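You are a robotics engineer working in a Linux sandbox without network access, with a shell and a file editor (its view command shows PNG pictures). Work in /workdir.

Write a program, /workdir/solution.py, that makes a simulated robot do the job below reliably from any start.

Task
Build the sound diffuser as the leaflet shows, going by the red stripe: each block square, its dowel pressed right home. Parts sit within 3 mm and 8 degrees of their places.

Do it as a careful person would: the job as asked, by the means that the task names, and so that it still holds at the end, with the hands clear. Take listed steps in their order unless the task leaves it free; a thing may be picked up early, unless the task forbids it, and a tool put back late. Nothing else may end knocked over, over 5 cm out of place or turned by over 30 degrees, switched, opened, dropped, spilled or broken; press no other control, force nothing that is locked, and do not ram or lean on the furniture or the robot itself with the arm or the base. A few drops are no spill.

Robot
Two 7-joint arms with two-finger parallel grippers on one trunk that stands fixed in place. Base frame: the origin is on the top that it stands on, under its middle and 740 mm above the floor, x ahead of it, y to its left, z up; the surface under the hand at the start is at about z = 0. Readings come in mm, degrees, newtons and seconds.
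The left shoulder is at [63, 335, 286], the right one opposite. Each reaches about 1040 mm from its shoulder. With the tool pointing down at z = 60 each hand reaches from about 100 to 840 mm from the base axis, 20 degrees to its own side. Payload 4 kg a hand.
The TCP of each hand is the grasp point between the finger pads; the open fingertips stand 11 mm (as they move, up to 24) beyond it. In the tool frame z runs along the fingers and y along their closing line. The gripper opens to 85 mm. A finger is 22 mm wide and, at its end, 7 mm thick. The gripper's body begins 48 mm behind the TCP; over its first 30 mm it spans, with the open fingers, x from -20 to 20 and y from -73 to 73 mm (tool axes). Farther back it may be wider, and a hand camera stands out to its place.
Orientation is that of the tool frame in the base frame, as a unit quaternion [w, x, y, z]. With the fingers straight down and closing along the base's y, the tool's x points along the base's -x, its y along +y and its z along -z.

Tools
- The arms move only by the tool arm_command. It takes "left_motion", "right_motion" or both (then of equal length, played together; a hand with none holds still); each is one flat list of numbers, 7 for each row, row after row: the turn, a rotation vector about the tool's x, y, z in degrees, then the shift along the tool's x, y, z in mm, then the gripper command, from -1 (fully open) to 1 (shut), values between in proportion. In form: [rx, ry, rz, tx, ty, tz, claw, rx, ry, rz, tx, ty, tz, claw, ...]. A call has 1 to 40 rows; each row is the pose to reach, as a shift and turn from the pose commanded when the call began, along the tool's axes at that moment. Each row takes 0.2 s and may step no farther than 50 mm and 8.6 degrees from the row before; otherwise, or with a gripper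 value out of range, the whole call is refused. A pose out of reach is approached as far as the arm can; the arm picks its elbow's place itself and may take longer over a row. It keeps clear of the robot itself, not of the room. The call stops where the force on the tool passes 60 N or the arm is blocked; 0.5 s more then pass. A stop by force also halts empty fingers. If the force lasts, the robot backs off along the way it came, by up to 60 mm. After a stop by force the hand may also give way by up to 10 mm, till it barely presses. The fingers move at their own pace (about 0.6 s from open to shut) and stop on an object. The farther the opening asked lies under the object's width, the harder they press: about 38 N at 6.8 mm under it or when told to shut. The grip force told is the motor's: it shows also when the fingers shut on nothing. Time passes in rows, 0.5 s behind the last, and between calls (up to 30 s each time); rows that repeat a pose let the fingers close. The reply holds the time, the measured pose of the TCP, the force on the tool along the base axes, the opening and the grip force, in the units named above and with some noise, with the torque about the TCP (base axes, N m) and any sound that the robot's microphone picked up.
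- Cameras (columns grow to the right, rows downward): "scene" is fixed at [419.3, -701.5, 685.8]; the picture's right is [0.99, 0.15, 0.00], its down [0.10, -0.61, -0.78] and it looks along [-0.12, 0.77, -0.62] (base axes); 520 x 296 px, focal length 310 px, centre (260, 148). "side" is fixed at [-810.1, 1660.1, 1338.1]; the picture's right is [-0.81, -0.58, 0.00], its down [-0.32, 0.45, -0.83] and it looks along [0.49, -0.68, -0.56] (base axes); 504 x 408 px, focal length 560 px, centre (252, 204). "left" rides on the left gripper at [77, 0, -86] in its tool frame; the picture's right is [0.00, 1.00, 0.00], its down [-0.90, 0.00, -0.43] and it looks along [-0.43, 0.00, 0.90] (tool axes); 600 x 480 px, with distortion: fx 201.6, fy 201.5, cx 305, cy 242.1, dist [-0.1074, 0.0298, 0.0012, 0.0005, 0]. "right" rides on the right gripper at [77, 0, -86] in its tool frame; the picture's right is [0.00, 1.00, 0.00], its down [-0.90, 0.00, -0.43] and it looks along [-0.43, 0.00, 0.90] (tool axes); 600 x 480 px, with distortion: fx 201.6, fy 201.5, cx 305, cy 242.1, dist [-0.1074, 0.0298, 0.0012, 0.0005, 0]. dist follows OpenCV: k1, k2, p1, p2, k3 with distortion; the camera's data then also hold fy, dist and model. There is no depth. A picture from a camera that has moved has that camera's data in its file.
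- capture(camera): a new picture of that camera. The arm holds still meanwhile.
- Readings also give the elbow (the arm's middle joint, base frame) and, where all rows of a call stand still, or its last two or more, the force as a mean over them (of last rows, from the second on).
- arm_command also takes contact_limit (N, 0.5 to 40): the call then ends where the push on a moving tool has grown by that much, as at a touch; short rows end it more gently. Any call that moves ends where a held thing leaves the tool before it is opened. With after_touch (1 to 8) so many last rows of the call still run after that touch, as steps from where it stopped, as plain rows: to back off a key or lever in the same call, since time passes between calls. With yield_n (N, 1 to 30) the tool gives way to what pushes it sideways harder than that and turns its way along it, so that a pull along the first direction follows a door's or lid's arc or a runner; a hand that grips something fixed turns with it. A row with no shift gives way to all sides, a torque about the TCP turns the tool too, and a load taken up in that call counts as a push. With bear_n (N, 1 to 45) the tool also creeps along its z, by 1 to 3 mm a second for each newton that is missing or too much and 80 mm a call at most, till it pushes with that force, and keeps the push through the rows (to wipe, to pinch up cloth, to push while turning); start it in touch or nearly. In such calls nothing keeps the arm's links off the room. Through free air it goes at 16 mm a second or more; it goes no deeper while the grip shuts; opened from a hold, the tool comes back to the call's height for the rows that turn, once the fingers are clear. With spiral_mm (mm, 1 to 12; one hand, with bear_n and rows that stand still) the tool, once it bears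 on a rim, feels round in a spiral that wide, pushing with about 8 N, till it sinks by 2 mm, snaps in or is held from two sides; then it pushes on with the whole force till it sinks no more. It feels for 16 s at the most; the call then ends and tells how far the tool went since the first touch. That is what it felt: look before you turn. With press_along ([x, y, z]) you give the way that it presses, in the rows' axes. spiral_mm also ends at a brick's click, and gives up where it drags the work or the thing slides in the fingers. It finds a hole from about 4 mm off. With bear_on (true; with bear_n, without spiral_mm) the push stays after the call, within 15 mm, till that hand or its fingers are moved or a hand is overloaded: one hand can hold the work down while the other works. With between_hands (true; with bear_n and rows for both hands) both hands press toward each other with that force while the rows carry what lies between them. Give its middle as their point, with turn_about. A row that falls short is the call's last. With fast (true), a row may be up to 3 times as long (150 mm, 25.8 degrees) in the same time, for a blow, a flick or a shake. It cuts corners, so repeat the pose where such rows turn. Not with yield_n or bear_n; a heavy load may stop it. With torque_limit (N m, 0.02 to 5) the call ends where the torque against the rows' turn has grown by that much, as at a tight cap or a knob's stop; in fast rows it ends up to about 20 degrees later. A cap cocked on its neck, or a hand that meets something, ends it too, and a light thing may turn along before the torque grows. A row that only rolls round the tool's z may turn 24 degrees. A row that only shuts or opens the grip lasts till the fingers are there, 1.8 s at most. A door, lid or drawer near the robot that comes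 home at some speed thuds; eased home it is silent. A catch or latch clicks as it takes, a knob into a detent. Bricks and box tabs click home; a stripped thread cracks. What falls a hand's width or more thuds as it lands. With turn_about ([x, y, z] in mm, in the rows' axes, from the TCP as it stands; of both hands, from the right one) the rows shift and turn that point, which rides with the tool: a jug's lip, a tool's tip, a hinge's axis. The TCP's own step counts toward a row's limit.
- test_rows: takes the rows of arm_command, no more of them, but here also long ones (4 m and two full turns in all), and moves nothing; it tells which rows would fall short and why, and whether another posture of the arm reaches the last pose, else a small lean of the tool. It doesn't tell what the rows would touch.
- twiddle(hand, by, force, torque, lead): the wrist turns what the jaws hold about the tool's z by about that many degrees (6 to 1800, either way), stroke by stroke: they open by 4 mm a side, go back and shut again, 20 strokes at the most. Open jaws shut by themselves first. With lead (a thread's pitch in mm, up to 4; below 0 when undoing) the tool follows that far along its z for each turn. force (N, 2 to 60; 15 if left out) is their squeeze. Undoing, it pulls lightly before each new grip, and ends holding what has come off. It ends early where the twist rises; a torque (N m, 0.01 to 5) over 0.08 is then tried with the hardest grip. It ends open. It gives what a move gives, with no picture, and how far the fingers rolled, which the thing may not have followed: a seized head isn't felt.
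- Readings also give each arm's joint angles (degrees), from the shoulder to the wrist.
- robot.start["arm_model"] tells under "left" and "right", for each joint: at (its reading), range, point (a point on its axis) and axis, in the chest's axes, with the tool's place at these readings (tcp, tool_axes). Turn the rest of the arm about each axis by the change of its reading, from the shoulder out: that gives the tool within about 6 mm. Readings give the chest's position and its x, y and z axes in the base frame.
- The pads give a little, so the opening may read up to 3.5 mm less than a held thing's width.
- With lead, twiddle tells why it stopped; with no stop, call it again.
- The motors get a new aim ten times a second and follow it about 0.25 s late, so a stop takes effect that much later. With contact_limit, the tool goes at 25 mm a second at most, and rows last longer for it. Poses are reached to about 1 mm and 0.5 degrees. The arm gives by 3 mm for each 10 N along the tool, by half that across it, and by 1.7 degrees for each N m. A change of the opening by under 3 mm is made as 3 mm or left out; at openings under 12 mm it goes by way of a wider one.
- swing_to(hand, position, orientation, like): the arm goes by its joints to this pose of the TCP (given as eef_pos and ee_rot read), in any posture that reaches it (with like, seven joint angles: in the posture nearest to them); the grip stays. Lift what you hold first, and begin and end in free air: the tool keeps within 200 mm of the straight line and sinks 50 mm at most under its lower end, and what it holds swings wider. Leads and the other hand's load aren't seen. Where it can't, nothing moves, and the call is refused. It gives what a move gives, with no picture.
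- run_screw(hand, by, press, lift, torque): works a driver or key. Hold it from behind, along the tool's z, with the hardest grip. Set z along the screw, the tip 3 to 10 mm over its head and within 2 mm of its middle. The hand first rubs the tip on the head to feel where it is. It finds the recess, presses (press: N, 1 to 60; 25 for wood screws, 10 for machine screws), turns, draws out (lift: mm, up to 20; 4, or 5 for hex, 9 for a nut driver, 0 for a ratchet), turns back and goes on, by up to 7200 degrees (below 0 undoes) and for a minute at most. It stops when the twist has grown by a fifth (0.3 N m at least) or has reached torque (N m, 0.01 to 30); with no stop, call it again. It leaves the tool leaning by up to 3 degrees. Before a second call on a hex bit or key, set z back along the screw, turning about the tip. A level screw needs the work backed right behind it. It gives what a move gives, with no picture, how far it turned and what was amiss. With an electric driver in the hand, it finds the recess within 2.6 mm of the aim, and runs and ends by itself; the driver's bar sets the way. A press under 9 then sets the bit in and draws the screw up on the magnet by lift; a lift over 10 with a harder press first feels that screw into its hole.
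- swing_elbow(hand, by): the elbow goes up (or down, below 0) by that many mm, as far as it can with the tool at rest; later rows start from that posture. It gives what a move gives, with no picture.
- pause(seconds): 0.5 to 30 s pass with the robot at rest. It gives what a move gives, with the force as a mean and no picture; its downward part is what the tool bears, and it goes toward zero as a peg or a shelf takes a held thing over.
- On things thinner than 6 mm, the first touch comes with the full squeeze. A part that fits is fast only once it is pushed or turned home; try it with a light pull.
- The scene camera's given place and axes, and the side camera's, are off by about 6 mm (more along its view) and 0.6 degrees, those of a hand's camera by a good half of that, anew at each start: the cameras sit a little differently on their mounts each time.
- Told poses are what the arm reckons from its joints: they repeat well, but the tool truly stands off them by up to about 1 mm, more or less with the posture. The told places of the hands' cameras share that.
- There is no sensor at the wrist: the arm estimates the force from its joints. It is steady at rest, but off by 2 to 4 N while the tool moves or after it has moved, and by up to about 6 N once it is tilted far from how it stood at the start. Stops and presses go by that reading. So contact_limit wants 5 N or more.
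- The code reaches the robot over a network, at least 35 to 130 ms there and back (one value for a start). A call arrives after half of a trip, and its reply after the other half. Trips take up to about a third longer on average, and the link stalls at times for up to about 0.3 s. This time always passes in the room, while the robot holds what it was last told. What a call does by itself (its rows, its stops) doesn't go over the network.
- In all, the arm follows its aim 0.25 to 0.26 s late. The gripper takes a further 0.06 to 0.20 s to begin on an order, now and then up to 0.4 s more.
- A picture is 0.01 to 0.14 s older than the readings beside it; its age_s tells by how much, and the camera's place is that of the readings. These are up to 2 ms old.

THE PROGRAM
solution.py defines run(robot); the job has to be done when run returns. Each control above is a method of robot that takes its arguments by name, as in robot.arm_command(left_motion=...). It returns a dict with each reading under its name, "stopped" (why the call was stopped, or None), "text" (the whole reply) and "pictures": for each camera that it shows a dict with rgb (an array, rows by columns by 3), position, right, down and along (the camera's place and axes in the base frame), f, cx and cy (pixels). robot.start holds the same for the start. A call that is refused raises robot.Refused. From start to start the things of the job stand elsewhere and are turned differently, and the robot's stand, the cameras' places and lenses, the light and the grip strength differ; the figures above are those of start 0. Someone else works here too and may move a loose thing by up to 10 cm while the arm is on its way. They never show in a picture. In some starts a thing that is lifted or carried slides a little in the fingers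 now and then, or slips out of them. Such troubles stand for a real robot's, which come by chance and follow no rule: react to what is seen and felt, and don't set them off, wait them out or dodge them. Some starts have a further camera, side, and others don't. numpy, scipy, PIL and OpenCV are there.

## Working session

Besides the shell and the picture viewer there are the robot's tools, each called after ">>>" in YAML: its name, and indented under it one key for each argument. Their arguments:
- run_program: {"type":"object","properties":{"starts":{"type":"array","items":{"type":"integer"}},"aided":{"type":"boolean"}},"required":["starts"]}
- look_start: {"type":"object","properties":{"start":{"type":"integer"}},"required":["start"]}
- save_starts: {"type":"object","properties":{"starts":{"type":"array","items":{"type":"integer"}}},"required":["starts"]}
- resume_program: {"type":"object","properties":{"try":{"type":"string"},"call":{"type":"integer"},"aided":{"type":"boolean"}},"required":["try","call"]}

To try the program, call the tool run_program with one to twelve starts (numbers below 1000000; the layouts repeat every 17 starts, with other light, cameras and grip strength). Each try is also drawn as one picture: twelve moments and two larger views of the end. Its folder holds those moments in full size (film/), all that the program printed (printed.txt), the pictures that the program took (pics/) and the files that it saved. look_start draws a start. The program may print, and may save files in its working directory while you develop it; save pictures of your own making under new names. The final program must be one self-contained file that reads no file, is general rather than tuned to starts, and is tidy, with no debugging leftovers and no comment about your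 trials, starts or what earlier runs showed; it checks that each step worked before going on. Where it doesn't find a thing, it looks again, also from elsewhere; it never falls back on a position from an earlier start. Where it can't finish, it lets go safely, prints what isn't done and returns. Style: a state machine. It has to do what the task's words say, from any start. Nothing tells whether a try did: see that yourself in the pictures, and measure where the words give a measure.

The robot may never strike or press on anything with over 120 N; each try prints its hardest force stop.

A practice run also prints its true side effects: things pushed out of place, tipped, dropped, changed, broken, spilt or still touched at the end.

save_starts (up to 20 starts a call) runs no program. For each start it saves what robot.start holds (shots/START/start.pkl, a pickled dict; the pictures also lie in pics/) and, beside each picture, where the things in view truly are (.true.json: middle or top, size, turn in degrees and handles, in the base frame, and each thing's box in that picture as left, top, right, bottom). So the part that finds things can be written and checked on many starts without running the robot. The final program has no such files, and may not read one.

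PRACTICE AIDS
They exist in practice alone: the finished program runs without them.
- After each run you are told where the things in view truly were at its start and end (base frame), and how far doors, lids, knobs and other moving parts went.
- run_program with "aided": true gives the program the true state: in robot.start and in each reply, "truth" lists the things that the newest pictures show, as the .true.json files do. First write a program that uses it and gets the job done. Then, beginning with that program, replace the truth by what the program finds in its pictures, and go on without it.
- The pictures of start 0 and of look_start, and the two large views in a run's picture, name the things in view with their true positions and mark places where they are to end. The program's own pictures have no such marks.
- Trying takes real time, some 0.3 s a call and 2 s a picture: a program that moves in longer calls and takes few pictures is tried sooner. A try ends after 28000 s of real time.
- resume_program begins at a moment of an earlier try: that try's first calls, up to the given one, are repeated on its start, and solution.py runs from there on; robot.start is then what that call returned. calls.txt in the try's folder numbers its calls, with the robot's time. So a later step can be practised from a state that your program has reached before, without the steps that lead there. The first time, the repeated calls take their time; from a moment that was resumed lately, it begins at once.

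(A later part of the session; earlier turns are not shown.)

View /workdir/v/a.png

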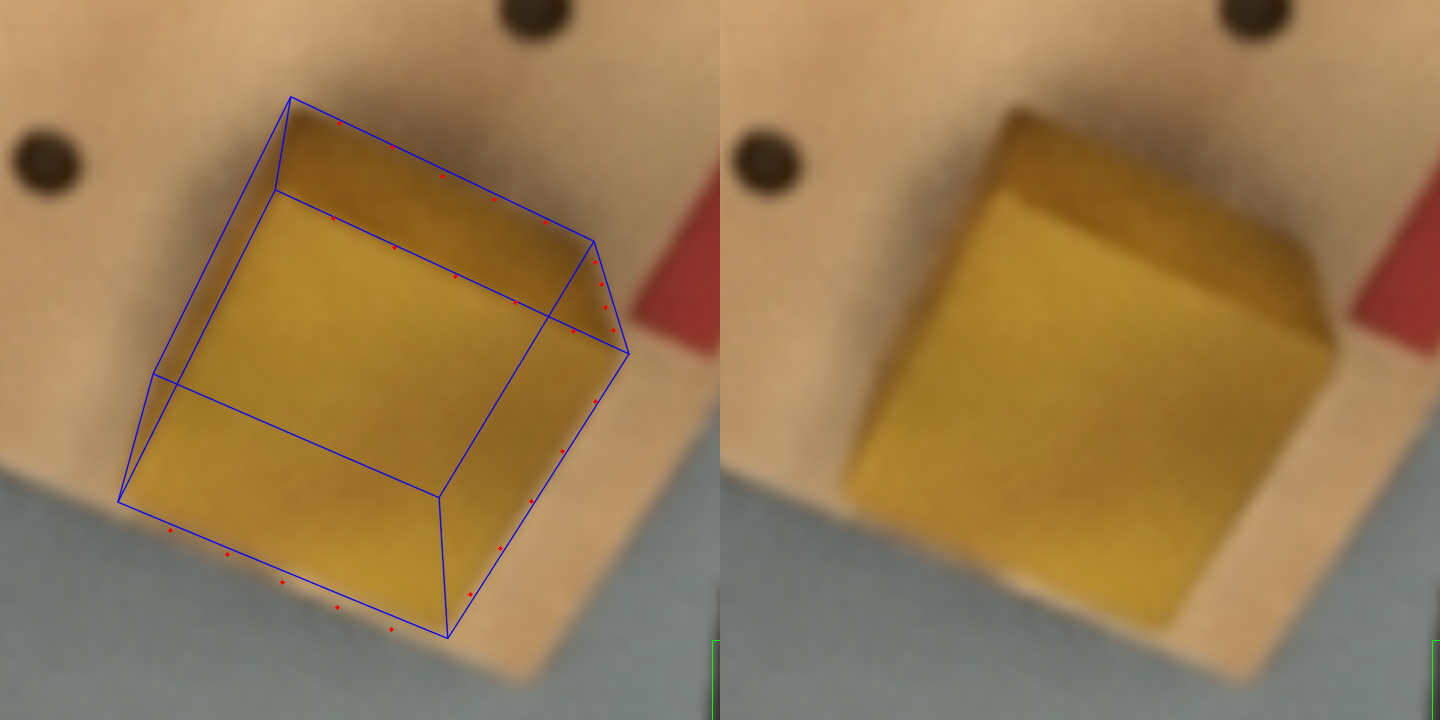

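```bash
cd /workdir && wc -l src/*.py && cat src/a_head.py src/b_geometry.py src/c_arm.py
```

```text
   56 src/a_head.py
  141 src/b_geometry.py
  128 src/c_arm.py
  290 src/d_view.py
  366 src/e_things.py
  163 src/f_table.py
  116 src/g_space.py
  137 src/h_motion.py
  292 src/i_plan.py
  369 src/j_builder.py
 2058 total
"""Builds the sound diffuser: ten dowelled blocks go into a drilled backing, shortest first.

The hand cameras find the backing, the leaflet and every block in whatever way it lies. A planner
picks a hand and a grip with which the block can be both lifted and set upright into its hole; a
block that allows no such grip is first laid down elsewhere. `Builder` is the state machine.

Units are mm, degrees and newtons. A pose is a 4 x 4 matrix in the base frame unless it says
otherwise, and most helpers take whole stacks of them.
"""
import itertools
from contextlib import suppress
from dataclasses import dataclass, field, replace
from enum import Enum, auto
from functools import partial

import cv2
import numpy as np
from scipy import ndimage
from scipy.optimize import least_squares
from scipy.sparse.csgraph import dijkstra
from scipy.spatial.transform import Rotation

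# ---------------------------------------------------------------------------------- the kit

HEIGHT = {"short": 30.0, "medium": 60.0, "long": 90.0, "tall": 120.0}  # in the leaflet's order
WIDTH = 40.0
DOWEL_LENGTH = 13.0
DOWEL_RADIUS = 4.0

# The leaflet's view from above, with the red stripe below the last row.
LEAFLET_PLAN = ((None, "long", "tall", "short"),
                ("medium", "short", "medium", "long"),
                ("short", "tall", "long", None))
PLAN = {(column, 2 - row): kind for row, kinds in enumerate(LEAFLET_PLAN)
        for column, kind in enumerate(kinds) if kind}

# The backing's frame lies in the middle of its top face, with the stripe toward -y.
PITCH = 42.0
HOLES = {cell: np.array([(cell[0] - 1.5) * PITCH, (cell[1] - 1) * PITCH, 0.0]) for cell in PLAN}
BACKING_HALF = np.array([104.0, 87.0, 10.0])
STRIPE_Y, STRIPE_HALF = -77.0, (50.0, 6.0)
BOARD_TOP = 20.0  # of the backing and of the racks

# The leaflet's frame lies on the table under the middle of its lower edge, with y to its back.
LEAFLET_HALF_WIDTH, LEAFLET_SLOPE, LEAFLET_LEAN, LEAFLET_DEPTH = 210.0, 306.0, 30.0, 196.0
UNSEEN_HEIGHT = 270.0  # until the table has been seen, the leaflet's top may be anywhere


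class Hindered(Exception):
    """A step could not be done as planned."""


class NoWay(Hindered):
    """No clear way was found, so nothing has moved."""


# ---------------------------------------------------------------------------------- geometry

CORNERS = np.array(list(itertools.product((-1.0, 1.0), repeat=3)))
LATTICE = np.array(list(itertools.product((-1.0, 0.0, 1.0), repeat=3)))
UP = np.array([0.0, 0.0, 1.0])
DOWN = np.diag([-1.0, 1.0, -1.0, 1.0])  # the tool pointing down, its camera toward the robot


def shift(x=0.0, y=0.0, z=0.0):
    offset = np.stack(np.broadcast_arrays(x, y, z), -1)
    pose = np.tile(np.eye(4), offset.shape[:-1] + (1, 1))
    pose[..., :3, 3] = offset
    return pose


def turn(axis, angle):
    angle = np.radians(angle)
    i, j = {"x": (1, 2), "y": (2, 0), "z": (0, 1)}[axis]
    pose = np.tile(np.eye(4), np.shape(angle) + (1, 1))
    pose[..., i, i] = pose[..., j, j] = np.cos(angle)
    pose[..., j, i] = np.sin(angle)
    pose[..., i, j] = -np.sin(angle)
    return pose


def frame(position, axes):
    pose = shift(*position)
    pose[:3, :3] = Rotation.from_matrix(np.transpose(axes)).as_matrix()
    return pose


def from_vector(vector):
    """The pose of a shift (first three numbers) and a rotation vector (last three)."""
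    vector = np.array(vector, float)
    pose = shift(*np.moveaxis(vector[..., :3], -1, 0))
    turns = Rotation.from_rotvec(vector[..., 3:].reshape(-1, 3), degrees=True).as_matrix()
    pose[..., :3, :3] = turns.reshape(vector.shape[:-1] + (3, 3))
    return pose


def to_vector(pose):
    return np.r_[pose[:3, 3], Rotation.from_matrix(pose[:3, :3]).as_rotvec(degrees=True)]


def inverse(pose):
    return np.linalg.inv(pose)


def place_of(pose):
    return pose[..., :3, 3]


def yaw_of(pose):
    return np.degrees(np.arctan2(pose[..., 1, 0], pose[..., 0, 0]))


def apply(pose, points):
    return points @ np.swapaxes(pose[..., :3, :3], -1, -2) + pose[..., None, :3, 3]


def length(vectors):
    return np.sqrt((np.asarray(vectors) ** 2).sum(-1))


def unit(vectors):
    return vectors / np.maximum(length(vectors), 1e-9)[..., None]


def line_between(start, end, step_mm, step_degrees=8.0):
    """Poses along the straight way from start (left out) to end."""
    change = to_vector(inverse(start) @ end)
    count = int(max(length(change[:3]) / step_mm, length(change[3:]) / step_degrees)) + 1
    return start @ from_vector(np.arange(1, count + 1)[:, None] / count * change)


@dataclass
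class Boxes:
    poses: np.ndarray = field(default_factory=lambda: np.zeros((0, 4, 4)))
    halves: np.ndarray = field(default_factory=lambda: np.zeros((0, 3)))

    @classmethod
    def spanning(cls, *spans):
        """Boxes from their (x0, x1, y0, y1, z0, z1)."""
        spans = np.array(spans, float).reshape(-1, 3, 2)
        return cls(shift(*spans.mean(-1).T), np.ptp(spans, axis=-1) / 2)

    def __add__(self, other):
        return Boxes(np.concatenate([self.poses, other.poses]),
                     np.concatenate([self.halves, other.halves]))

    def __getitem__(self, chosen):
        return Boxes(self.poses[chosen], self.halves[chosen])

    def at(self, pose):
        return Boxes(pose @ self.poses, self.halves)

    def grown(self, margin):
        return Boxes(self.poses, self.halves + margin)

    def corners(self):
        return apply(self.poses, CORNERS * self.halves[:, None])

    def distances(self, points):
        """From each box (rows) to each point (columns); zero inside."""
        outside = np.abs(apply(inverse(self.poses), points)) - self.halves[:, None]
        return length(np.maximum(outside, 0.0))

    def gap_to(self, other):
        a, b = np.indices((len(self.poses), len(other.poses))).reshape(2, -1)
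        return box_gaps(self.poses[a], self.halves[a], other.poses[b], other.halves[b]).min()

    def hide(self, eye, points):
        return self.crossings(eye, points).any(0)

    def crossings(self, eye, points):
        """Whether each box (rows) lies between the eye and each point (columns)."""
        into = inverse(self.poses)
        start = apply(into, eye[None])
        ray = apply(into, points) - start
        ray[np.abs(ray) < 1e-9] = 1e-9
        low, high = (-self.halves[:, None] - start) / ray, (self.halves[:, None] - start) / ray
        enters, leaves = np.minimum(low, high).max(-1), np.maximum(low, high).min(-1)
        return (enters < leaves) & (enters < 1.0) & (leaves > 0.0)


def box_gaps(poses_a, halves_a, poses_b, halves_b):
    """The widest gap along a separating axis, for pairs of boxes; below zero they overlap."""
    axes = np.swapaxes(poses_a[:, :3, :3], 1, 2)
    rot = axes @ poses_b[:, :3, :3]
    offset = axes @ (place_of(poses_b) - place_of(poses_a))[..., None]
    size, a, b = np.abs(rot), halves_a[:, :, None], halves_b[:, None, :]
    faces_a = np.abs(offset[..., 0]) - halves_a - (size * b).sum(2)
    faces_b = np.abs((rot * offset).sum(1)) - halves_b - (size * a).sum(1)
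    j, k = [1, 2, 0], [2, 0, 1]
    edges = (np.abs(offset[:, k] * rot[:, j] - offset[:, j] * rot[:, k])
             - a[:, j] * size[:, k] - a[:, k] * size[:, j]
             - b[..., j] * size[..., k] - b[..., k] * size[..., j])
    edges = np.where(size < 0.999, edges / np.sqrt(np.maximum(1 - rot ** 2, 1e-6)), -np.inf)
    return np.maximum(np.maximum(faces_a, faces_b).max(1), edges.max((1, 2)))


# ---------------------------------------------------------------------------------- the robot

FULL_OPENING = 85.0
FINGER_HALF_WIDTH, PAD_LENGTH = 11.0, 38.0
FINGER_BOXES = 9  # so many of the hand's boxes make up its fingers and palm
LINK_RADIUS, UPPER_ARM_BALLS = 55.0, 7
MAST = (Boxes.spanning((-55, 55, -55, 55, 0, 55), (-95, 82, -28, 28, 55, 115))
        + Boxes.spanning((-18, 18, -18, 18, 0, 900)).at(shift(8, 0, 110) @ turn("y", -13)))


def fingertip(opening):
    """How far the fingertips stand beyond the TCP: they swing forward as they shut."""
    return -32.4 + np.sqrt(57.15 ** 2 - (opening / 2 - 5.4) ** 2)


def hand_boxes(opening):
    """The gripper with its camera and the last link, in the tool's frame."""
    pad, tip, side = opening / 2, fingertip(opening), FINGER_HALF_WIDTH
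    spans = []
    for s in (-1, 1):
        spans += [(-side, side, s * pad, s * (pad + 7), tip - 6, tip),
                  (-side, side, s * pad, s * (pad + 13), tip - PAD_LENGTH, tip - 5),
                  (-15, 15, s * (pad + 1), s * (pad + 31), tip - 54, tip - PAD_LENGTH),
                  (-20, 20, s * (pad + 1), s * (58 + 0.38 * pad), -92, tip - 52)]
    return Boxes.spanning(*spans, (-20, 20, -43, 43, -96, -48), (-38, 38, -38, 38, -260, -96),
                          (-54, -20, -18, 18, -120, -80), (36, 98, -23, 23, -124, -78),
                          (30, 74, -46, 46, -172, -140))


def hand_shape(opening):
    """The hand with some room to spare around all but its fingertips."""
    return hand_boxes(opening).grown(np.array(2 * [0, 0, 1, 3] + 5 * [6])[:, None])


class Kinematics:
    """One arm: shoulder, elbow and wrist, with roll and pitch joints taking turns."""

    ELBOW_ROLLS = np.array([0.0, 35.0, -35.0, 70.0, -70.0])
    LIMIT_MARGIN = np.array([8.0, 8.0, 8.0, 2.0, 6.0, 3.0, 6.0])

    def __init__(self, model, chest):
        self.limits = np.array(model["range"], float)
        self.points = apply(chest, np.array(model["point"], float))
        self.axes = unit(np.array(model["axis"], float) @ chest[:3, :3].T)
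        self.tool = chest @ frame(model["tcp"], model["tool_axes"])
        tool, points, axes = self.chain(-np.array([model["at"]], float))
        self.tool, self.points, self.axes = tool[0], points[0], axes[0]  # at zero angles
        self.signs = np.sign(self.axes.sum(1))
        self.shoulder = np.r_[self.points[0, :2], self.points[1, 2]]
        self.upper_arm, self.forearm = np.diff(self.points[[1, 3, 5], 2])
        self.wrist_length = self.tool[2, 3] - self.points[5, 2]
        height = self.shoulder[2] + LINK_RADIUS
        self.column = Boxes(shift(*self.shoulder[:2], height / 2) @ turn("z", np.arange(0, 180, 45)),
                            np.tile([47, 20, height / 2], (4, 1)))

    def chain(self, joints):
        """The tool's pose and the joints' points and axes, for rows of joint angles."""
        pose = np.tile(np.eye(4), (len(joints), 1, 1))
        points, axes = [], []
        for point, axis, angles in zip(self.points, self.axes, joints.T):
            points.append(pose[:, :3, :3] @ point + place_of(pose))
            axes.append(pose[:, :3, :3] @ axis)
            about = from_vector(angles[:, None] * np.r_[0, 0, 0, axis])
            pose = pose @ shift(*point) @ about @ shift(*-point)
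        return pose @ self.tool, np.stack(points, 1), np.stack(axes, 1)

    def follow(self, joints, goals, steps=3):
        """Joint angles for nearby poses by the least joint motion, as the arm follows rows."""
        for _ in range(steps):
            tool, points, axes = self.chain(joints)
            moves = np.concatenate([np.cross(axes, place_of(tool)[:, None] - points) / 1e3, axes], 2)
            twist = Rotation.from_matrix(goals[:, :3, :3] @ np.swapaxes(tool[:, :3, :3], 1, 2))
            error = np.c_[(place_of(goals) - place_of(tool)) / 1e3, twist.as_rotvec()]
            normal = np.swapaxes(moves, 1, 2) @ moves + 1e-5 * np.eye(6)
            joints = joints + np.degrees(moves @ np.linalg.solve(normal, error[..., None]))[..., 0]
        return joints

    def rough_postures(self, goals):
        """Several postures for each pose, leaving out the small offsets between the links."""
        wrist = place_of(goals) - self.wrist_length * goals[:, :3, 2] - self.shoulder
        x, y, z = wrist.T[..., None]
        roll = np.radians(self.ELBOW_ROLLS) + 0 * x
        bend = ((x * x + y * y + z * z - self.upper_arm ** 2 - self.forearm ** 2)
                / (2 * self.upper_arm * self.forearm))
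        elbow = np.arccos(np.clip(bend, -1, 1)) + 0 * roll
        out, along = self.forearm * np.sin(elbow), self.upper_arm + self.forearm * np.cos(elbow)
        ahead, aside = out * np.cos(roll), out * np.sin(roll)
        reach_squared = x * x + y * y - aside ** 2
        reach = np.sqrt(np.maximum(reach_squared, 0))
        pitch = np.arctan2(reach, z) - np.arctan2(ahead, along)
        arm = np.degrees([np.arctan2(y, x) - np.arctan2(aside, reach), pitch, roll, elbow])
        forearm = turn("z", arm[0]) @ turn("y", arm[1]) @ turn("z", arm[2]) @ turn("y", arm[3])
        rest = (np.swapaxes(forearm, -1, -2)[..., :3, :3]
                @ (goals[:, None, :3, :3] @ self.tool[:3, :3].T))
        postures = []
        for s in (1, -1):
            hand = np.degrees([np.arctan2(s * rest[..., 1, 2], s * rest[..., 0, 2]),
                               s * np.arccos(np.clip(rest[..., 2, 2], -1, 1)),
                               np.arctan2(s * rest[..., 2, 1], -s * rest[..., 2, 0])])
            joints = (np.moveaxis(np.r_[arm, hand], 0, -1) * self.signs + 180) % 360 - 180
            joints[(np.abs(bend) > 0.96) | (reach_squared < 0)] = np.nan
            postures.append(joints)
        return np.concatenate(postures, 1)

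    def room(self, joints):
        """Degrees left to the nearest joint limit, beyond a margin; not a number if out of reach."""
        free = np.minimum(joints - self.limits[:, 0], self.limits[:, 1] - joints)
        return (free - self.LIMIT_MARGIN).min(-1)

    def strain(self, joints):
        """How much a posture is to be avoided: the elbow swung out or a joint near its limit."""
        room = self.room(joints)
        strain = (np.abs(joints[..., 2]) / 40 + np.maximum(12 - room, 0) / 4
                  + np.maximum(35 - joints[..., 3], 0) / 10 + (joints[..., 5] < -20))
        return np.where(room > 0, strain, np.inf)

    def easiest_posture(self, goal):
        postures = self.rough_postures(goal[None])[0]
        return self.follow(postures[[self.strain(postures).argmin()]], goal[None])[0]

    def body(self, joints):
        """The tool's poses and the middles of balls that cover upper arm and forearm."""
        tool, points, _ = self.chain(joints)
        upper = np.linspace(points[:, 1], points[:, 3], UPPER_ARM_BALLS + 1, axis=1)[:, 1:]
        fore = np.linspace(points[:, 3], points[:, 5], 7, axis=1)[:, 1:]
        return tool, np.concatenate([upper, fore], 1)
```

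```bash
cd /workdir && cat src/d_view.py
```

```text
# ---------------------------------------------------------------------------------- pictures

NOMINAL_MOUNT = shift(77, 0, -86) @ turn("y", -25.57) @ turn("z", 90)  # the camera on the tool
CAMERA_AXES = ("right", "down", "along")
HIDDEN, OTHER, PALE, WOOD, RED, YELLOW, TEAL, ORANGE, BROWN = range(9)
COLOUR = {"short": YELLOW, "medium": TEAL, "long": ORANGE, "tall": BROWN}


def classify(rgb):
    """A colour label for each pixel, by the ratios between its channels."""
    red, green, blue = np.moveaxis(np.log(rgb + 4), -1, 0)
    warm, yellow = red - green, green - blue
    rules = [(RED, warm - yellow > 0.5),
             (TEAL, (warm < -0.16) & (yellow < 0.3)),
             (YELLOW, (yellow > 0.42) & (yellow > warm + 0.27) & (warm > -0.1)),
             (ORANGE, (warm + 0.3 * red > 2.0) & (warm > yellow - 0.15)
              & ((warm > yellow + 0.05) | (warm > 0.6))),
             (BROWN, (warm > 0.17) & (warm > yellow + 0.03) & (red < 5.3)),
             (WOOD, (yellow > 0.17) & (warm + yellow > 0.3)),
             (PALE, green > 3.8)]
    return np.select([rule for _, rule in rules], [label for label, _ in rules],
                     OTHER).astype(np.uint8)


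def sample(image, pixels):
    """The image's values at fractional pixels."""
    flat = pixels.reshape(-1, pixels.shape[-2], 2).astype(np.float32)
    parts = [cv2.remap(image, flat[i:i + 30000], None, cv2.INTER_LINEAR,
                       borderMode=cv2.BORDER_REPLICATE) for i in range(0, len(flat), 30000)]
    return np.concatenate(parts).reshape(pixels.shape[:-1] + image.shape[2:])


@dataclass
class Mount:
    """How far a hand's camera truly sits from where it is told to be."""
    error: np.ndarray = field(default_factory=lambda: np.eye(4))
    calibrated: bool = False


class View:
    """One picture of a hand's camera."""

    def __init__(self, picture, mount, opening, screens):
        self.mount, self.lens = mount, picture
        self.told_pose = frame(picture["position"], [picture[axis] for axis in CAMERA_AXES])
        self.tool = self.told_pose @ inverse(NOMINAL_MOUNT)
        self.rgb = cv2.GaussianBlur(np.asarray(picture["rgb"], np.float32), (0, 0), 0.7)
        self.size = np.array(self.rgb.shape[1::-1])
        self.labels = classify(self.rgb)
        self.labels[self.covered_by(screens) & (self.labels < RED)] = HIDDEN
        self.labels[self.covered_by(hand_boxes(opening)[:FINGER_BOXES].at(self.tool))] = HIDDEN
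        self.labels[[0, -1]] = self.labels[:, [0, -1]] = HIDDEN

    @property
    def pose(self):
        return self.told_pose @ self.mount.error

    @property
    def eye(self):
        return place_of(self.pose)

    def project(self, points, pose=None):
        """Pixels (column, row) of points; those behind the camera fall far outside the picture."""
        pose, lens = self.pose if pose is None else pose, self.lens
        local = (points - place_of(pose)) @ pose[:3, :3]
        depth = np.maximum(local[..., 2], 0.35 * np.hypot(local[..., 0], local[..., 1]) + 1e-6)
        x, y = local[..., 0] / depth, local[..., 1] / depth
        k1, k2, p1, p2, k3 = lens.get("dist", np.zeros(5))
        rr = x * x + y * y
        radial = 1 + rr * (k1 + rr * (k2 + rr * k3))
        column = (x * radial + 2 * p1 * x * y + p2 * (rr + 2 * x * x)) * lens["f"]
        row = (y * radial + 2 * p2 * x * y + p1 * (rr + 2 * y * y)) * lens.get("fy", lens["f"])
        return np.stack([column + lens["cx"] - 0.5, row + lens["cy"] - 0.5], -1)

    def covered_by(self, boxes):
        """The pixels that the boxes cover."""
        mask = np.zeros(self.rgb.shape[:2], np.uint8)
        corners = boxes.corners()
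        edges = np.linspace(corners[:, BOX_EDGES[:, 0]], corners[:, BOX_EDGES[:, 1]], 5, axis=1)
        for points in edges.reshape(-1, 60, 3):
            ahead = points[unit(points - self.eye) @ self.pose[:3, 2] > 0.2]
            if len(ahead):
                outline = cv2.convexHull(np.rint(self.project(ahead)).astype(np.int32))
                cv2.fillConvexPoly(mask, outline, 1)
        return mask > 0

    def label_at(self, points, labels=None):
        pixels = np.clip(np.rint(self.project(points)), 0, self.size - 1).astype(int)
        return (self.labels if labels is None else labels)[pixels[..., 1], pixels[..., 0]]

    def shows(self, points, screens):
        """Whether each point is in the picture, clear of the fingers and of the given boxes."""
        toward_eye = points + 2.0 * unit(self.eye - points)
        return (self.label_at(points) != HIDDEN) & ~screens.hide(self.eye, toward_eye)

    def agreement(self, pattern, screens):
        """The share of a pattern that shows its colours; not a number if little of it is in sight."""
        points = np.concatenate([points for points, *_ in pattern])
        right = np.concatenate([np.isin(self.label_at(points), colours)
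                                for points, colours, *_ in pattern])
        seen = self.shows(points, screens)
        return right[seen].mean() if seen.mean() > 0.4 else np.nan


# ---------------------------------------------------------------------------------- edges

@dataclass
class Edges:
    """Short pieces of a body's edges: middle, half extent, and the normals of the two faces."""
    points: np.ndarray
    extents: np.ndarray
    faces: np.ndarray

    @classmethod
    def of_lines(cls, lines, spacing):
        """From (start, end, normal, other normal) for each straight edge."""
        rows = []
        for start, end, *faces in np.array(lines, float):
            inset = 3.0 * unit(end - start)
            count = max(int(length(end - start) / spacing), 1)
            half = (end - start - 2 * inset) / (2 * count)
            rows += [(start + inset + (2 * i + 1) * half, half, faces) for i in range(count)]
        return cls(*map(np.array, zip(*rows)))

    @classmethod
    def of_outline(cls, corners, normal, spacing):
        return cls.of_lines([(a, b, normal, -normal)
                             for a, b in zip(corners, np.roll(corners, 1, 0))], spacing)

    @classmethod
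    def of_box(cls, half, spacing):
        return cls.of_lines([(CORNERS[a] * half, CORNERS[b] * half, *faces)
                             for a, b, faces in zip(*BOX_EDGES.T, BOX_EDGE_FACES)], spacing)

    def __add__(self, other):
        return Edges(np.r_[self.points, other.points], np.r_[self.extents, other.extents],
                     np.r_[self.faces, other.faces])

    def __getitem__(self, chosen):
        return Edges(self.points[chosen], self.extents[chosen], self.faces[chosen])

    def at(self, pose):
        rot = pose[:3, :3].T
        return Edges(apply(pose, self.points), self.extents @ rot, self.faces @ rot)


def box_edges():
    """A box's edges as pairs of corners, with the faces to the left and right of each."""
    pairs, faces = [], []
    for a, b in itertools.combinations(range(8), 2):
        shared = CORNERS[a] == CORNERS[b]
        if shared.sum() == 2:
            left, right = np.diag(CORNERS[a])[shared]
            forward = np.cross(left, right) @ (CORNERS[b] - CORNERS[a]) > 0
            pairs.append((a, b) if forward else (b, a))
            faces.append((left, right))
    return np.array(pairs), np.array(faces)


BOX_EDGES, BOX_EDGE_FACES = box_edges()


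def rectangle(x0, x1, y0, y1):
    return np.array([(x0, y0, 0), (x1, y0, 0), (x1, y1, 0), (x0, y1, 0)], float)


@dataclass
class Marks:
    """Points of a body as found in a view; each counts along one direction of the picture."""
    view: View
    points: np.ndarray
    pixels: np.ndarray
    directions: np.ndarray
    sought: int

    def __len__(self):
        return len(self.points)

    def misses(self, pose, camera=None):
        seen_at = self.view.project(apply(pose, self.points), camera)
        return ((seen_at - self.pixels) * self.directions).sum(1)


def find_edges(view, edges, pose, screens, reach):
    """Looks for the visible edges within so many pixels of where the pose puts them."""
    placed = edges.at(pose)
    facing = (placed.faces * unit(view.eye - placed.points)[:, None]).sum(-1)
    sliver = ((facing > 0.01) & (facing < 0.1)).any(1)
    ends = view.project(placed.points[:, None] + [[-1], [1]] * placed.extents[:, None])
    along = (ends[:, 1] - ends[:, 0]) / 2
    keep = ((facing.max(1) > 0.1) & ~sliver & (length(along) > 0.5)
            & view.shows(placed.points, screens))
    pixels, along = view.project(placed.points[keep]), along[keep]
    across = unit(along[:, ::-1] * [1, -1])
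    if not keep.any():
        return Marks(view, edges.points[keep], pixels, across, 0)
    steps = np.arange(-reach - 0.75, reach + 0.8, 0.25)
    lines = pixels[:, None] + np.linspace(-0.8, 0.8, 5)[:, None] * along[:, None]
    profile = sample(view.rgb, lines[:, :, None] + steps[:, None] * across[:, None, None]).mean(1)
    slope, steps = length(profile[:, 4:] - profile[:, :-4]), steps[2:-2]
    slope = ndimage.gaussian_filter1d(slope, 1.2, axis=1, mode="nearest")
    before, peak, after, steps = slope[:, :-2], slope[:, 1:-1], slope[:, 2:], steps[1:-1]
    merit = np.where((peak >= before) & (peak > after), peak * np.exp(-(steps / reach) ** 2), 0)
    best = np.arange(len(merit)), merit.argmax(1)
    bend = np.minimum(before[best] - 2 * peak[best] + after[best], -1e-6)
    offset = steps[best[1]] + 0.125 * (before[best] - after[best]) / bend
    found = merit[best] > 2.5
    trust = np.minimum(merit[best] / 10, 1.0)
    return Marks(view, edges.points[keep][found], (pixels + offset[:, None] * across)[found],
                 (trust[:, None] * across)[found], len(found))


def fit_pose(marks, pose, leeway, expected=None):
    """The pose that best explains the marks; leeway is how far each of its six numbers may go."""
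    expected = pose if expected is None else expected
    change = to_vector(inverse(expected) @ pose)
    marks = [m for m in marks if len(m)]
    for _ in range(6 if marks else 0):
        poses = expected @ from_vector(change + np.r_[np.zeros((1, 6)), 0.01 * np.eye(6)])
        misses = np.concatenate([((m.view.project(apply(poses, m.points)) - m.pixels)
                                  * m.directions).sum(-1) for m in marks], 1)
        slopes = (misses[1:] - misses[0]) / 0.01
        weights = 1 / (0.5 ** 2 + misses[0] ** 2)
        prior = 1 / np.square(leeway)
        change -= np.linalg.solve((slopes * weights) @ slopes.T + np.diag(prior),
                                  (slopes * weights) @ misses[0] + prior * change)
    return expected @ from_vector(change)


def support(marks, pose):
    """The share of all that was sought which was found right where the pose puts it."""
    found = sum(np.sum(np.abs(m.misses(pose)) < 0.8) for m in marks)
    return found / (sum(m.sought for m in marks) + 2)


# ---------------------------------------------------------------------------------- the map

CELL = 4.0
MAP_X, MAP_Y = np.arange(-60, 740, CELL), np.arange(-820, 820, CELL)
MAP_POINTS = np.stack(np.meshgrid(MAP_X, MAP_Y, [0.0], indexing="ij"), -1)[:, :, 0]
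MAP_SHAPE = MAP_POINTS.shape[:2]


def map_cells(points):
    cells = np.rint((points[..., :2] - [MAP_X[0], MAP_Y[0]]) / CELL).astype(int)
    return tuple(np.moveaxis(np.clip(cells, 0, np.array(MAP_SHAPE) - 1), -1, 0))


class Overhead:
    """Several views laid onto level planes over the table."""

    def __init__(self, views):
        self.views, self.planes = views, {}

    def labels(self, height):
        if height not in self.planes:
            points = MAP_POINTS + height * UP
            self.planes[height] = np.array([view.label_at(points) for view in self.views])
        return self.planes[height]

    def share(self, height, colours):
        """For each cell, the share of the views that show one of the colours there."""
        labels = self.labels(height)
        seen = (labels != HIDDEN).sum(0) + 0.3
        return (np.isin(labels, colours).sum(0) / seen).astype(np.float32)

    def match(self, pattern, yaws):
        """The best place for a pattern of (points at one height, colours, weight), and its score."""
        border = 80
        layers = [(points, np.pad(cv2.blur(self.share(points[0, 2], colours), (2, 2)), border)
                   * np.float32(weight / len(points))) for points, colours, weight in pattern]
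        best = -1.0, None
        for yaw in yaws:
            score = np.zeros(MAP_SHAPE, np.float32)
            for points, layer in layers:
                for i, j, _ in np.rint(apply(turn("z", yaw), points) / CELL + 0.5).astype(int) + border:
                    score += layer[i:i + len(MAP_X), j:j + len(MAP_Y)]
            if score.max() > best[0]:
                best = score.max(), shift(*MAP_POINTS.reshape(-1, 3)[score.argmax()]) @ turn("z", yaw)
        return best[1], best[0] / sum(weight for *_, weight in pattern)


def placed(pattern, pose):
    return [(apply(pose, points), *rest) for points, *rest in pattern]


def grid(xs, ys, z=0.0):
    return np.array(list(itertools.product(xs, ys, [z])), float)
```

```bash
cd /workdir && cat src/e_things.py
```

```text
# ---------------------------------------------------------------------------------- the leaflet

SHEET = turn("x", 90 - LEAFLET_LEAN)  # the printed face in the leaflet's frame, y up its slope
PRINT = (OTHER, WOOD, RED, YELLOW, TEAL, ORANGE, BROWN)
# For some heights up the sheet: where it is blank, and where its pictures are.
SHEET_PATTERN = {45: ((-206, -106, 48, 57, 196, 204), (-170, -140, -65, -35, -5, 70, 110, 150, 181)),
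                 75: ((-200, -120, -100, 52, 57, 196, 204), (-165, -140, -60, -25, 10, 70, 110, 181)),
                 112: ((-180, -120, -90, 30, 55, 196, 204), (-28, -8, 70, 100, 150, 181)),
                 152: ((-180, -120, -60, 0, 60, 110, 190), ()),
                 195: ((-204, -101, 110), (-175, -150, -125, 150, 170))}


def leaflet_boxes(pose):
    """The sheet, its foot and its strut."""
    side = LEAFLET_HALF_WIDTH
    return (Boxes.spanning((-side, side, 0, LEAFLET_SLOPE, -6, 0)).at(SHEET)
            + Boxes.spanning((-side, side, 2, LEAFLET_DEPTH, 0, 5),
                             (-135, 135, 80, LEAFLET_DEPTH - 10, 0, 130))).at(pose)


def leaflet_pattern():
    pattern = []
    for height, (blank, printed) in SHEET_PATTERN.items():
        for xs, colours in ((blank, (PALE,)), (printed, PRINT)):
            if xs:
                pattern.append((apply(SHEET, grid(xs, [height])).round(3), colours, len(xs)))
    return pattern


def find_leaflet(overhead):
    pose, score = overhead.match(leaflet_pattern(), np.arange(-150, -29, 2))
    if score < 0.62:
        return None
    side = LEAFLET_HALF_WIDTH
    edges = (Edges.of_outline(rectangle(-side, side, 7, LEAFLET_SLOPE), UP, 20)
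             + Edges.of_outline(rectangle(64, 188, 19, 122), UP, 8)).at(SHEET)
    for reach in (5, 3):
        marks = [find_edges(view, edges, pose, Boxes(), reach) for view in overhead.views]
        pose = fit_pose(marks, pose, (8, 8, 0.01, 0.01, 0.01, 2))
    return pose


# ---------------------------------------------------------------------------------- the blocks

@dataclass(eq=False)
class Block:
    """A block's frame lies in the middle of its body; the dowel points along -z."""
    kind: str
    pose: np.ndarray
    views: list = field(default_factory=list)
    times_shifted: int = 0

    @property
    def half(self):
        return np.array([WIDTH, WIDTH, HEIGHT[self.kind]]) / 2

    @property
    def body(self):
        return Boxes(self.pose[None], self.half[None])

    @property
    def boxes(self):
        r, foot = DOWEL_RADIUS, -self.half[2]
        return self.body + Boxes.spanning((-r, r, -r, r, foot - DOWEL_LENGTH, foot)).at(self.pose)

    @property
    def pattern(self):
        return [(apply(self.pose, LATTICE * (self.half - 7)), (COLOUR[self.kind],))]


def bodies(blocks):
    return sum((block.body for block in blocks), Boxes())


class Silhouette:
    """Rates poses of a block by how much of its colour, and how little else, they cover in a view."""

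    def __init__(self, view, block, screens):
        self.view, self.half, labels = view, block.half, view.labels
        around = place_of(block.pose) + CORNERS * (block.half[2] + 25)
        pixels = view.project(around)
        self.origin = np.clip(pixels.min(0), 0, view.size - 2).astype(int)
        end = np.clip(pixels.max(0), self.origin + 2, view.size).astype(int)
        worth = np.where(labels >= YELLOW, -0.3, -1.0)
        own = labels == COLOUR[block.kind]
        worth[own] = np.where(view.covered_by(screens)[own], 0.0, 1.0)
        in_front = screens.crossings(view.eye, block.body.grown(-8.0).corners()[0]).any(1)
        worth[(labels == HIDDEN) | view.covered_by(screens[in_front])] = 0.0
        worth = worth[self.origin[1]:end[1], self.origin[0]:end[0]].astype(np.float32)
        self.running_sum = np.cumsum(cv2.GaussianBlur(worth, (0, 0), 1.0), 1)
        toward = unit(view.eye - place_of(block.pose))
        a = unit(np.cross(toward, [0.6, 0.8, 0.01]))
        patch = view.project(place_of(block.pose) + np.array([0 * a, a, np.cross(toward, a)]))
        usual_area = (WIDTH + 2 * HEIGHT[block.kind]) * WIDTH / 2
        self.scale = 1 / max(abs(np.linalg.det(patch[1:] - patch[0])) * usual_area, 1.0)

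    def rate(self, poses):
        """For each pose the worth of the pixels in its outline, summed along that outline."""
        corners = self.view.project(apply(poses, CORNERS * self.half)) - self.origin
        eye = ((self.view.eye - place_of(poses))[:, None] @ poses[:, :3, :3])[:, 0]
        facing = (np.einsum("efk,nk->nef", BOX_EDGE_FACES, eye)
                  > np.abs(BOX_EDGE_FACES) @ self.half)
        sense = facing[..., 1] * 1.0 - facing[..., 0]
        pose, edge = np.nonzero(sense)
        start = corners[pose, BOX_EDGES[edge, 0]].astype(np.float32)
        run = corners[pose, BOX_EDGES[edge, 1]].astype(np.float32) - start
        rise = sense[pose, edge] * run[:, 1] * self.scale
        steps = (np.arange(10, dtype=np.float32)[:, None] + 0.5) / 10
        sums = sample(self.running_sum, (start - np.float32([0.5, 0]))[:, None] + steps * run[:, None])
        return np.bincount(pose, sums.mean(1) * rise, len(poses))


def climb(rate, poses, spread, rounds, rng, tries=24):
    """Random hill climbing from several poses at once, keeping fewer of them as it goes."""
    for left in range(rounds, 0, -1):
        steps = rng.normal(size=(len(poses), tries, 6)) * spread
        steps *= rng.random((len(poses), tries, 6)) < 0.6
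        steps[:, 0] = 0
        trials = poses[:, None] @ from_vector(steps)
        scores = rate(trials.reshape(-1, 4, 4)).reshape(len(poses), tries)
        order = np.argsort(-scores.max(1))[:max(int(0.75 * len(poses)), 6)]
        poses = trials[order, scores.argmax(1)[order]]
        spread = np.multiply(spread, 0.15 ** (1 / rounds))
    return poses[0]


def rating(block, views, screens):
    """A function that rates poses of the block by its silhouettes."""
    silhouettes = [Silhouette(view, block, screens) for view in views]

    def rate(poses):
        lowest = poses[:, 2, 3] - np.abs(poses[:, 2, :3]) @ block.half
        return np.mean([s.rate(poses) for s in silhouettes], 0) - 0.02 * np.maximum(-2 - lowest, 0)

    return rate


def search_block(block, screens, rng):
    """The pose of a block whose place is roughly known."""
    rate = rating(block, block.views, screens)
    starts = [turn("z", yaw) for yaw in range(0, 90, 22)]
    starts += [turn("z", yaw) @ turn("x", 90) for yaw in range(0, 180, 15)]
    starts += [turn("z", yaw) @ turn("x", 42) @ turn("z", roll)
               for yaw in range(0, 360, 30) for roll in (0, 45)]
    poses = shift(*place_of(block.pose)) @ np.array(starts)
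    best = climb(rate, poses, (6, 6, 7, 10, 10, 14), 12, rng)
    if block.kind == "short":
        others = [best @ turn("x", 90), best @ turn("y", 90)]
    else:
        others = [best @ turn("z", 30), best @ turn("z", -30)]
    return climb(rate, np.array(2 * [best, *others]), (2, 2, 2, 4, 4, 6), 10, rng)


def refine_block(block, pose, views, screens, leeway=(4, 4, 4, 6, 6, 6)):
    """How well the block's edges fit near a pose, and the pose at which they fit best."""
    edges, expected = Edges.of_box(block.half, 7), pose
    for reach in (3.5, 2.5, 1.5):
        marks = [find_edges(view, edges, pose, screens, reach) for view in views]
        pose = fit_pose(marks, pose, leeway, expected)
    return support(marks, pose), pose


def find_grip(view, kind, grip, rng):
    """The tool's pose in the frame of the block it holds, which can only slide between the pads."""
    block = Block(kind, view.tool @ inverse(grip))
    leeway = (3, 0.7, 3, 0.5, 4, 0.5)
    fit, pose = refine_block(block, block.pose, [view], Boxes(), leeway)
    rate = rating(block, [view], Boxes())
    starts = view.tool @ turn("y", np.arange(-40, 41, 8)) @ inverse(grip)
    slid = climb(rate, starts, (4, 0, 4, 0, 6, 0), 12, rng)
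    slid_fit, slid = refine_block(block, slid, [view], Boxes(), leeway)
    looks, slid_looks = rate(np.array([pose, slid]))
    note("grip", fit, slid_fit, looks, slid_looks, to_vector(inverse(block.pose) @ pose), to_vector(inverse(block.pose) @ slid))
    if slid_fit + 3 * slid_looks > fit + 3 * looks + 0.05:
        pose = slid
    return inverse(pose) @ view.tool


def dowel_evidence(block, pose, screens):
    """Above zero where the views show a dowel as the pose has it, below zero where they show none."""
    axis = apply(pose, np.outer(-block.half[2] - np.array([2.0, 5.0, 8.0, 11.0]), UP))
    screens = screens + block.body.grown(1.0)
    evidence = 0.0
    for view in block.views:
        aside = 2.3 * DOWEL_RADIUS * unit(np.cross(pose[:3, 2], view.eye - axis))
        points = np.array([axis, axis + aside, axis - aside])
        seen = view.shows(points.reshape(-1, 3), screens).reshape(3, -1).all(0)
        middle, left, right = np.log(sample(view.rgb, view.project(points)) + 10)
        contrast = np.minimum(length(middle - left), length(middle - right))
        labels = view.label_at(points)
        on_block = (labels[1:] == COLOUR[block.kind]).all(0)
        on_wood = (labels[1:] == WOOD).any(0)
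        wooden = on_block | np.isin(labels[0], (WOOD, YELLOW))
        vote = np.clip(np.where(wooden, contrast, 0) / 0.13 - 1, -1, 1)
        weight = np.where(on_block, 1.0, np.where(on_wood, 0.1, 0.5))
        evidence += (vote * weight * seen).mean() * min(350 / length(view.eye - axis[0]), 2.0) ** 2
    return evidence


def orient_block(block, screens, trust=0.0):
    """Turns the block's frame over if its views show the dowel at the other end."""
    flipped = block.pose @ turn("x", 180)
    if dowel_evidence(block, flipped, screens) > dowel_evidence(block, block.pose, screens) + trust:
        block.pose = flipped


VOXELS = MAP_POINTS[::2, ::2, None] + np.arange(12.0, 190.0, 2 * CELL)[:, None] * UP


def find_blocks(views, wanted, known, rng):
    """Finds up to so many blocks of each kind apart from the known boxes, where the views agree."""
    voxels = VOXELS.reshape(-1, 3)
    labels = np.array([view.label_at(voxels) for view in views])
    plain, coloured = (labels != HIDDEN) & (labels < YELLOW), (labels >= YELLOW).sum(0)
    found = []
    for kind, count in wanted.items():
        hits = (labels == COLOUR[kind]).sum(0)
        near = np.flatnonzero(hits >= 2)
        near = near[known.distances(voxels[near]).min(0) > 8]
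        against = sum(row[near] & ~known.hide(view.eye, voxels[near]) for view, row in zip(views, plain))
        votes = np.zeros(len(voxels))
        votes[near] = hits[near] / (0.6 * hits[near] + 0.4 * coloured[near] + against + 0.7)
        candidates = {}
        for _ in range(count + 4):
            smooth = ndimage.gaussian_filter(votes.reshape(VOXELS.shape[:3]) ** 2, 1.3).ravel()
            if smooth.max() < 0.15 or sum(merit > 0.6 for merit in candidates.values()) >= count:
                break
            seed = voxels[smooth.argmax()]
            votes[near[length(voxels[near] - seed) < 25]] = 0
            screens = known + bodies(found + list(candidates))
            block, merit = block_at(seed, kind, views, screens, rng)
            note("block", kind, place_of(block.pose), merit, len(block.views))
            if merit > 0.35:
                candidates[block] = merit
                votes[near[block.body.distances(voxels[near])[0] < 14]] = 0
        found += sorted(candidates, key=candidates.get, reverse=True)[:count]
    return found


def block_at(place, kind, views, screens, rng):
    """The block that fits best around a place, and how well (0 to 1)."""
    views = sorted((view for view in views if view.shows(place[None], screens)[0]),
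                   key=lambda view: length(view.eye - place))
    block = Block(kind, shift(*place), views[:6])
    if len(views) < 2:
        return block, 0.0
    fit, block.pose = refine_block(block, search_block(block, screens, rng), block.views, screens)
    shares = np.array([view.agreement(block.pattern, screens) for view in views])
    if np.isfinite(shares).sum() < 2 or screens.distances(place_of(block.pose)[None]).min() < 10:
        return block, 0.0
    return block, fit * np.nanmean(shares)


# ---------------------------------------------------------------------------------- the backing

def seat(backing, cell):
    """The pose of the block that belongs in a cell, when it is right home."""
    return backing @ shift(*HOLES[cell]) @ shift(z=HEIGHT[PLAN[cell]] / 2)


def seated_blocks(backing, cells):
    return [Block(PLAN[cell], seat(backing, cell)) for cell in cells]


def backing_pattern(filled):
    """The backing's stripe, its rim and the blocks that are in it."""
    x, y, _ = BACKING_HALF - 7
    rim = np.r_[grid((-x, x), np.linspace(-y, y, 9)), grid(np.linspace(-x, x, 9), [y]),
                grid((-80, -60, 60, 80), [STRIPE_Y])]
    pattern = [(grid(np.linspace(-44, 44, 9), [STRIPE_Y]), (RED,), 1.0), (rim, (WOOD,), 1.0)]
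    for cell in filled:
        top = HOLES[cell] + grid((-13, 13), (-13, 13), HEIGHT[PLAN[cell]])
        pattern.append((top, (COLOUR[PLAN[cell]],), 0.25))
    return pattern


def find_backing(overhead, filled):
    x, y, _ = BACKING_HALF + 15
    around = np.r_[grid((-x, x), np.linspace(-y, y, 5)), grid(np.linspace(-x, x, 5), (-y, y))]
    pattern = backing_pattern(filled) + [(around, (PALE,), 0.3)]
    pose, score = overhead.match(placed(pattern, shift(z=BOARD_TOP)), np.arange(0, 360, 3))
    note("rough backing", place_of(pose), yaw_of(pose), score)
    return pose @ shift(z=BOARD_TOP) if score > 0.5 else None


def find_holes(view, pose, cells, screens, reach):
    """The middles of the backing's open holes, within so many mm of where the pose puts them."""
    steps = np.arange(-reach - 7, reach + 7.1, 0.5)
    patch = grid(steps, steps).reshape(len(steps), len(steps), 3)
    points, pixels, sought = [], [], 0
    for hole in (HOLES[cell] for cell in cells):
        rim = apply(pose, hole + rectangle(-6, 6, -6, 6))
        if not view.shows(rim, screens).all() or unit(view.eye - rim[0])[2] < 0.55:
            continue
        sought += 2
        light = sample(view.rgb, view.project(apply(pose, hole + patch)))[..., 0]
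        dark = 1 - light / max(np.percentile(light, 65), 1.0)
        spot = cv2.GaussianBlur(dark, (0, 0), 4) - cv2.GaussianBlur(dark, (0, 0), 10)
        middle = patch.reshape(-1, 3)[np.argmax(spot * (length(patch) <= reach))]
        radius = length(patch - middle)
        ring = dark[(radius > 7.5) & (radius < 9)]
        depth = dark[radius < 2].mean() - np.median(ring)
        if depth < 0.25 or np.ptp(ring) > 0.6 * depth:
            continue
        weight = np.clip((dark - np.median(ring)) / depth - 0.25, 0, 0.35) * (radius < 7.5)
        middle = (patch * weight[..., None]).sum((0, 1)) / weight.sum()
        points += [hole, hole]
        pixels += 2 * [view.project(apply(pose, (hole + middle)[None]))[0]]
    return Marks(view, np.reshape(points, (-1, 3)), np.reshape(pixels, (-1, 2)),
                 np.tile(1.5 * np.eye(2), (len(points) // 2, 1)), sought)


def backing_marks(view, pose, filled, screens, reach):
    """The holes and the edges of the backing and of its blocks, as found in a view."""
    (x, y, _), (a, b) = BACKING_HALF, STRIPE_HALF
    edges = (Edges.of_outline(rectangle(-x, x, -y, y), UP, 20)
             + Edges.of_outline(rectangle(-a, a, STRIPE_Y - b, STRIPE_Y + b), UP, 20))
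    for block in seated_blocks(np.eye(4), filled):
        top = Edges.of_box(block.half, 18)
        edges += top[top.points[:, 2] > block.half[2] - 1].at(block.pose)
    screens = screens + bodies(seated_blocks(pose, filled))
    pixels = reach * view.lens["f"] / length(view.eye - place_of(pose))
    return [find_holes(view, pose, [cell for cell in PLAN if cell not in filled], screens, reach),
            find_edges(view, edges, pose, screens, max(pixels, 1.5))]


def refine_backing(views, pose, filled, screens):
    """How well the backing fits within a few mm of a pose, and where it fits best."""
    expected = shift(z=BOARD_TOP - pose[2, 3]) @ pose
    for reach in (7.0, 4.0, 2.0):
        marks = [m for view in views for m in backing_marks(view, pose, filled, screens, reach)]
        pose = fit_pose(marks, pose, (3, 3, 0.3, 0.001, 0.001, 2), expected)
    note("backing", support(marks, pose), [(len(m), m.sought) for m in marks[:2]], place_of(pose), yaw_of(pose))
    return support(marks, pose), pose


def calibrate(views, backing, screens):
    """Finds how a hand's camera sits from its views of the empty backing; gives the backing's pose."""
    mount = views[0].mount

    def unpack(numbers):
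        return from_vector(numbers[:6]), backing @ shift(*numbers[6:9]) @ turn("z", numbers[9])

    def misses(numbers):
        error, pose = unpack(numbers)
        seen = [m.misses(pose, m.view.told_pose @ error) / 0.6 for m in marks]
        height = (pose[2, 3] - BOARD_TOP) / 0.8
        return np.concatenate(seen + [numbers[:6] / (3, 3, 3, 0.35, 0.35, 0.35), [height]])

    numbers, pose = np.zeros(10), backing
    for reach in (14.0, 5.0):
        marks = [find_holes(view, pose, PLAN, screens, reach) for view in views]
        marks = [m for m in marks if len(m) >= 8]
        if len(marks) < 3:
            mount.error = np.eye(4)
            return None
        numbers = least_squares(misses, numbers, loss="soft_l1", f_scale=2.0).x
        mount.error, pose = unpack(numbers)
    mount.calibrated = max(np.median(np.abs(m.misses(pose))) for m in marks) < 0.9
    note("mount", numbers, [(len(m)//2, round(float(np.median(np.abs(m.misses(pose)))),2)) for m in marks])
    if not mount.calibrated:
        mount.error = np.eye(4)
        return None
    return pose
```

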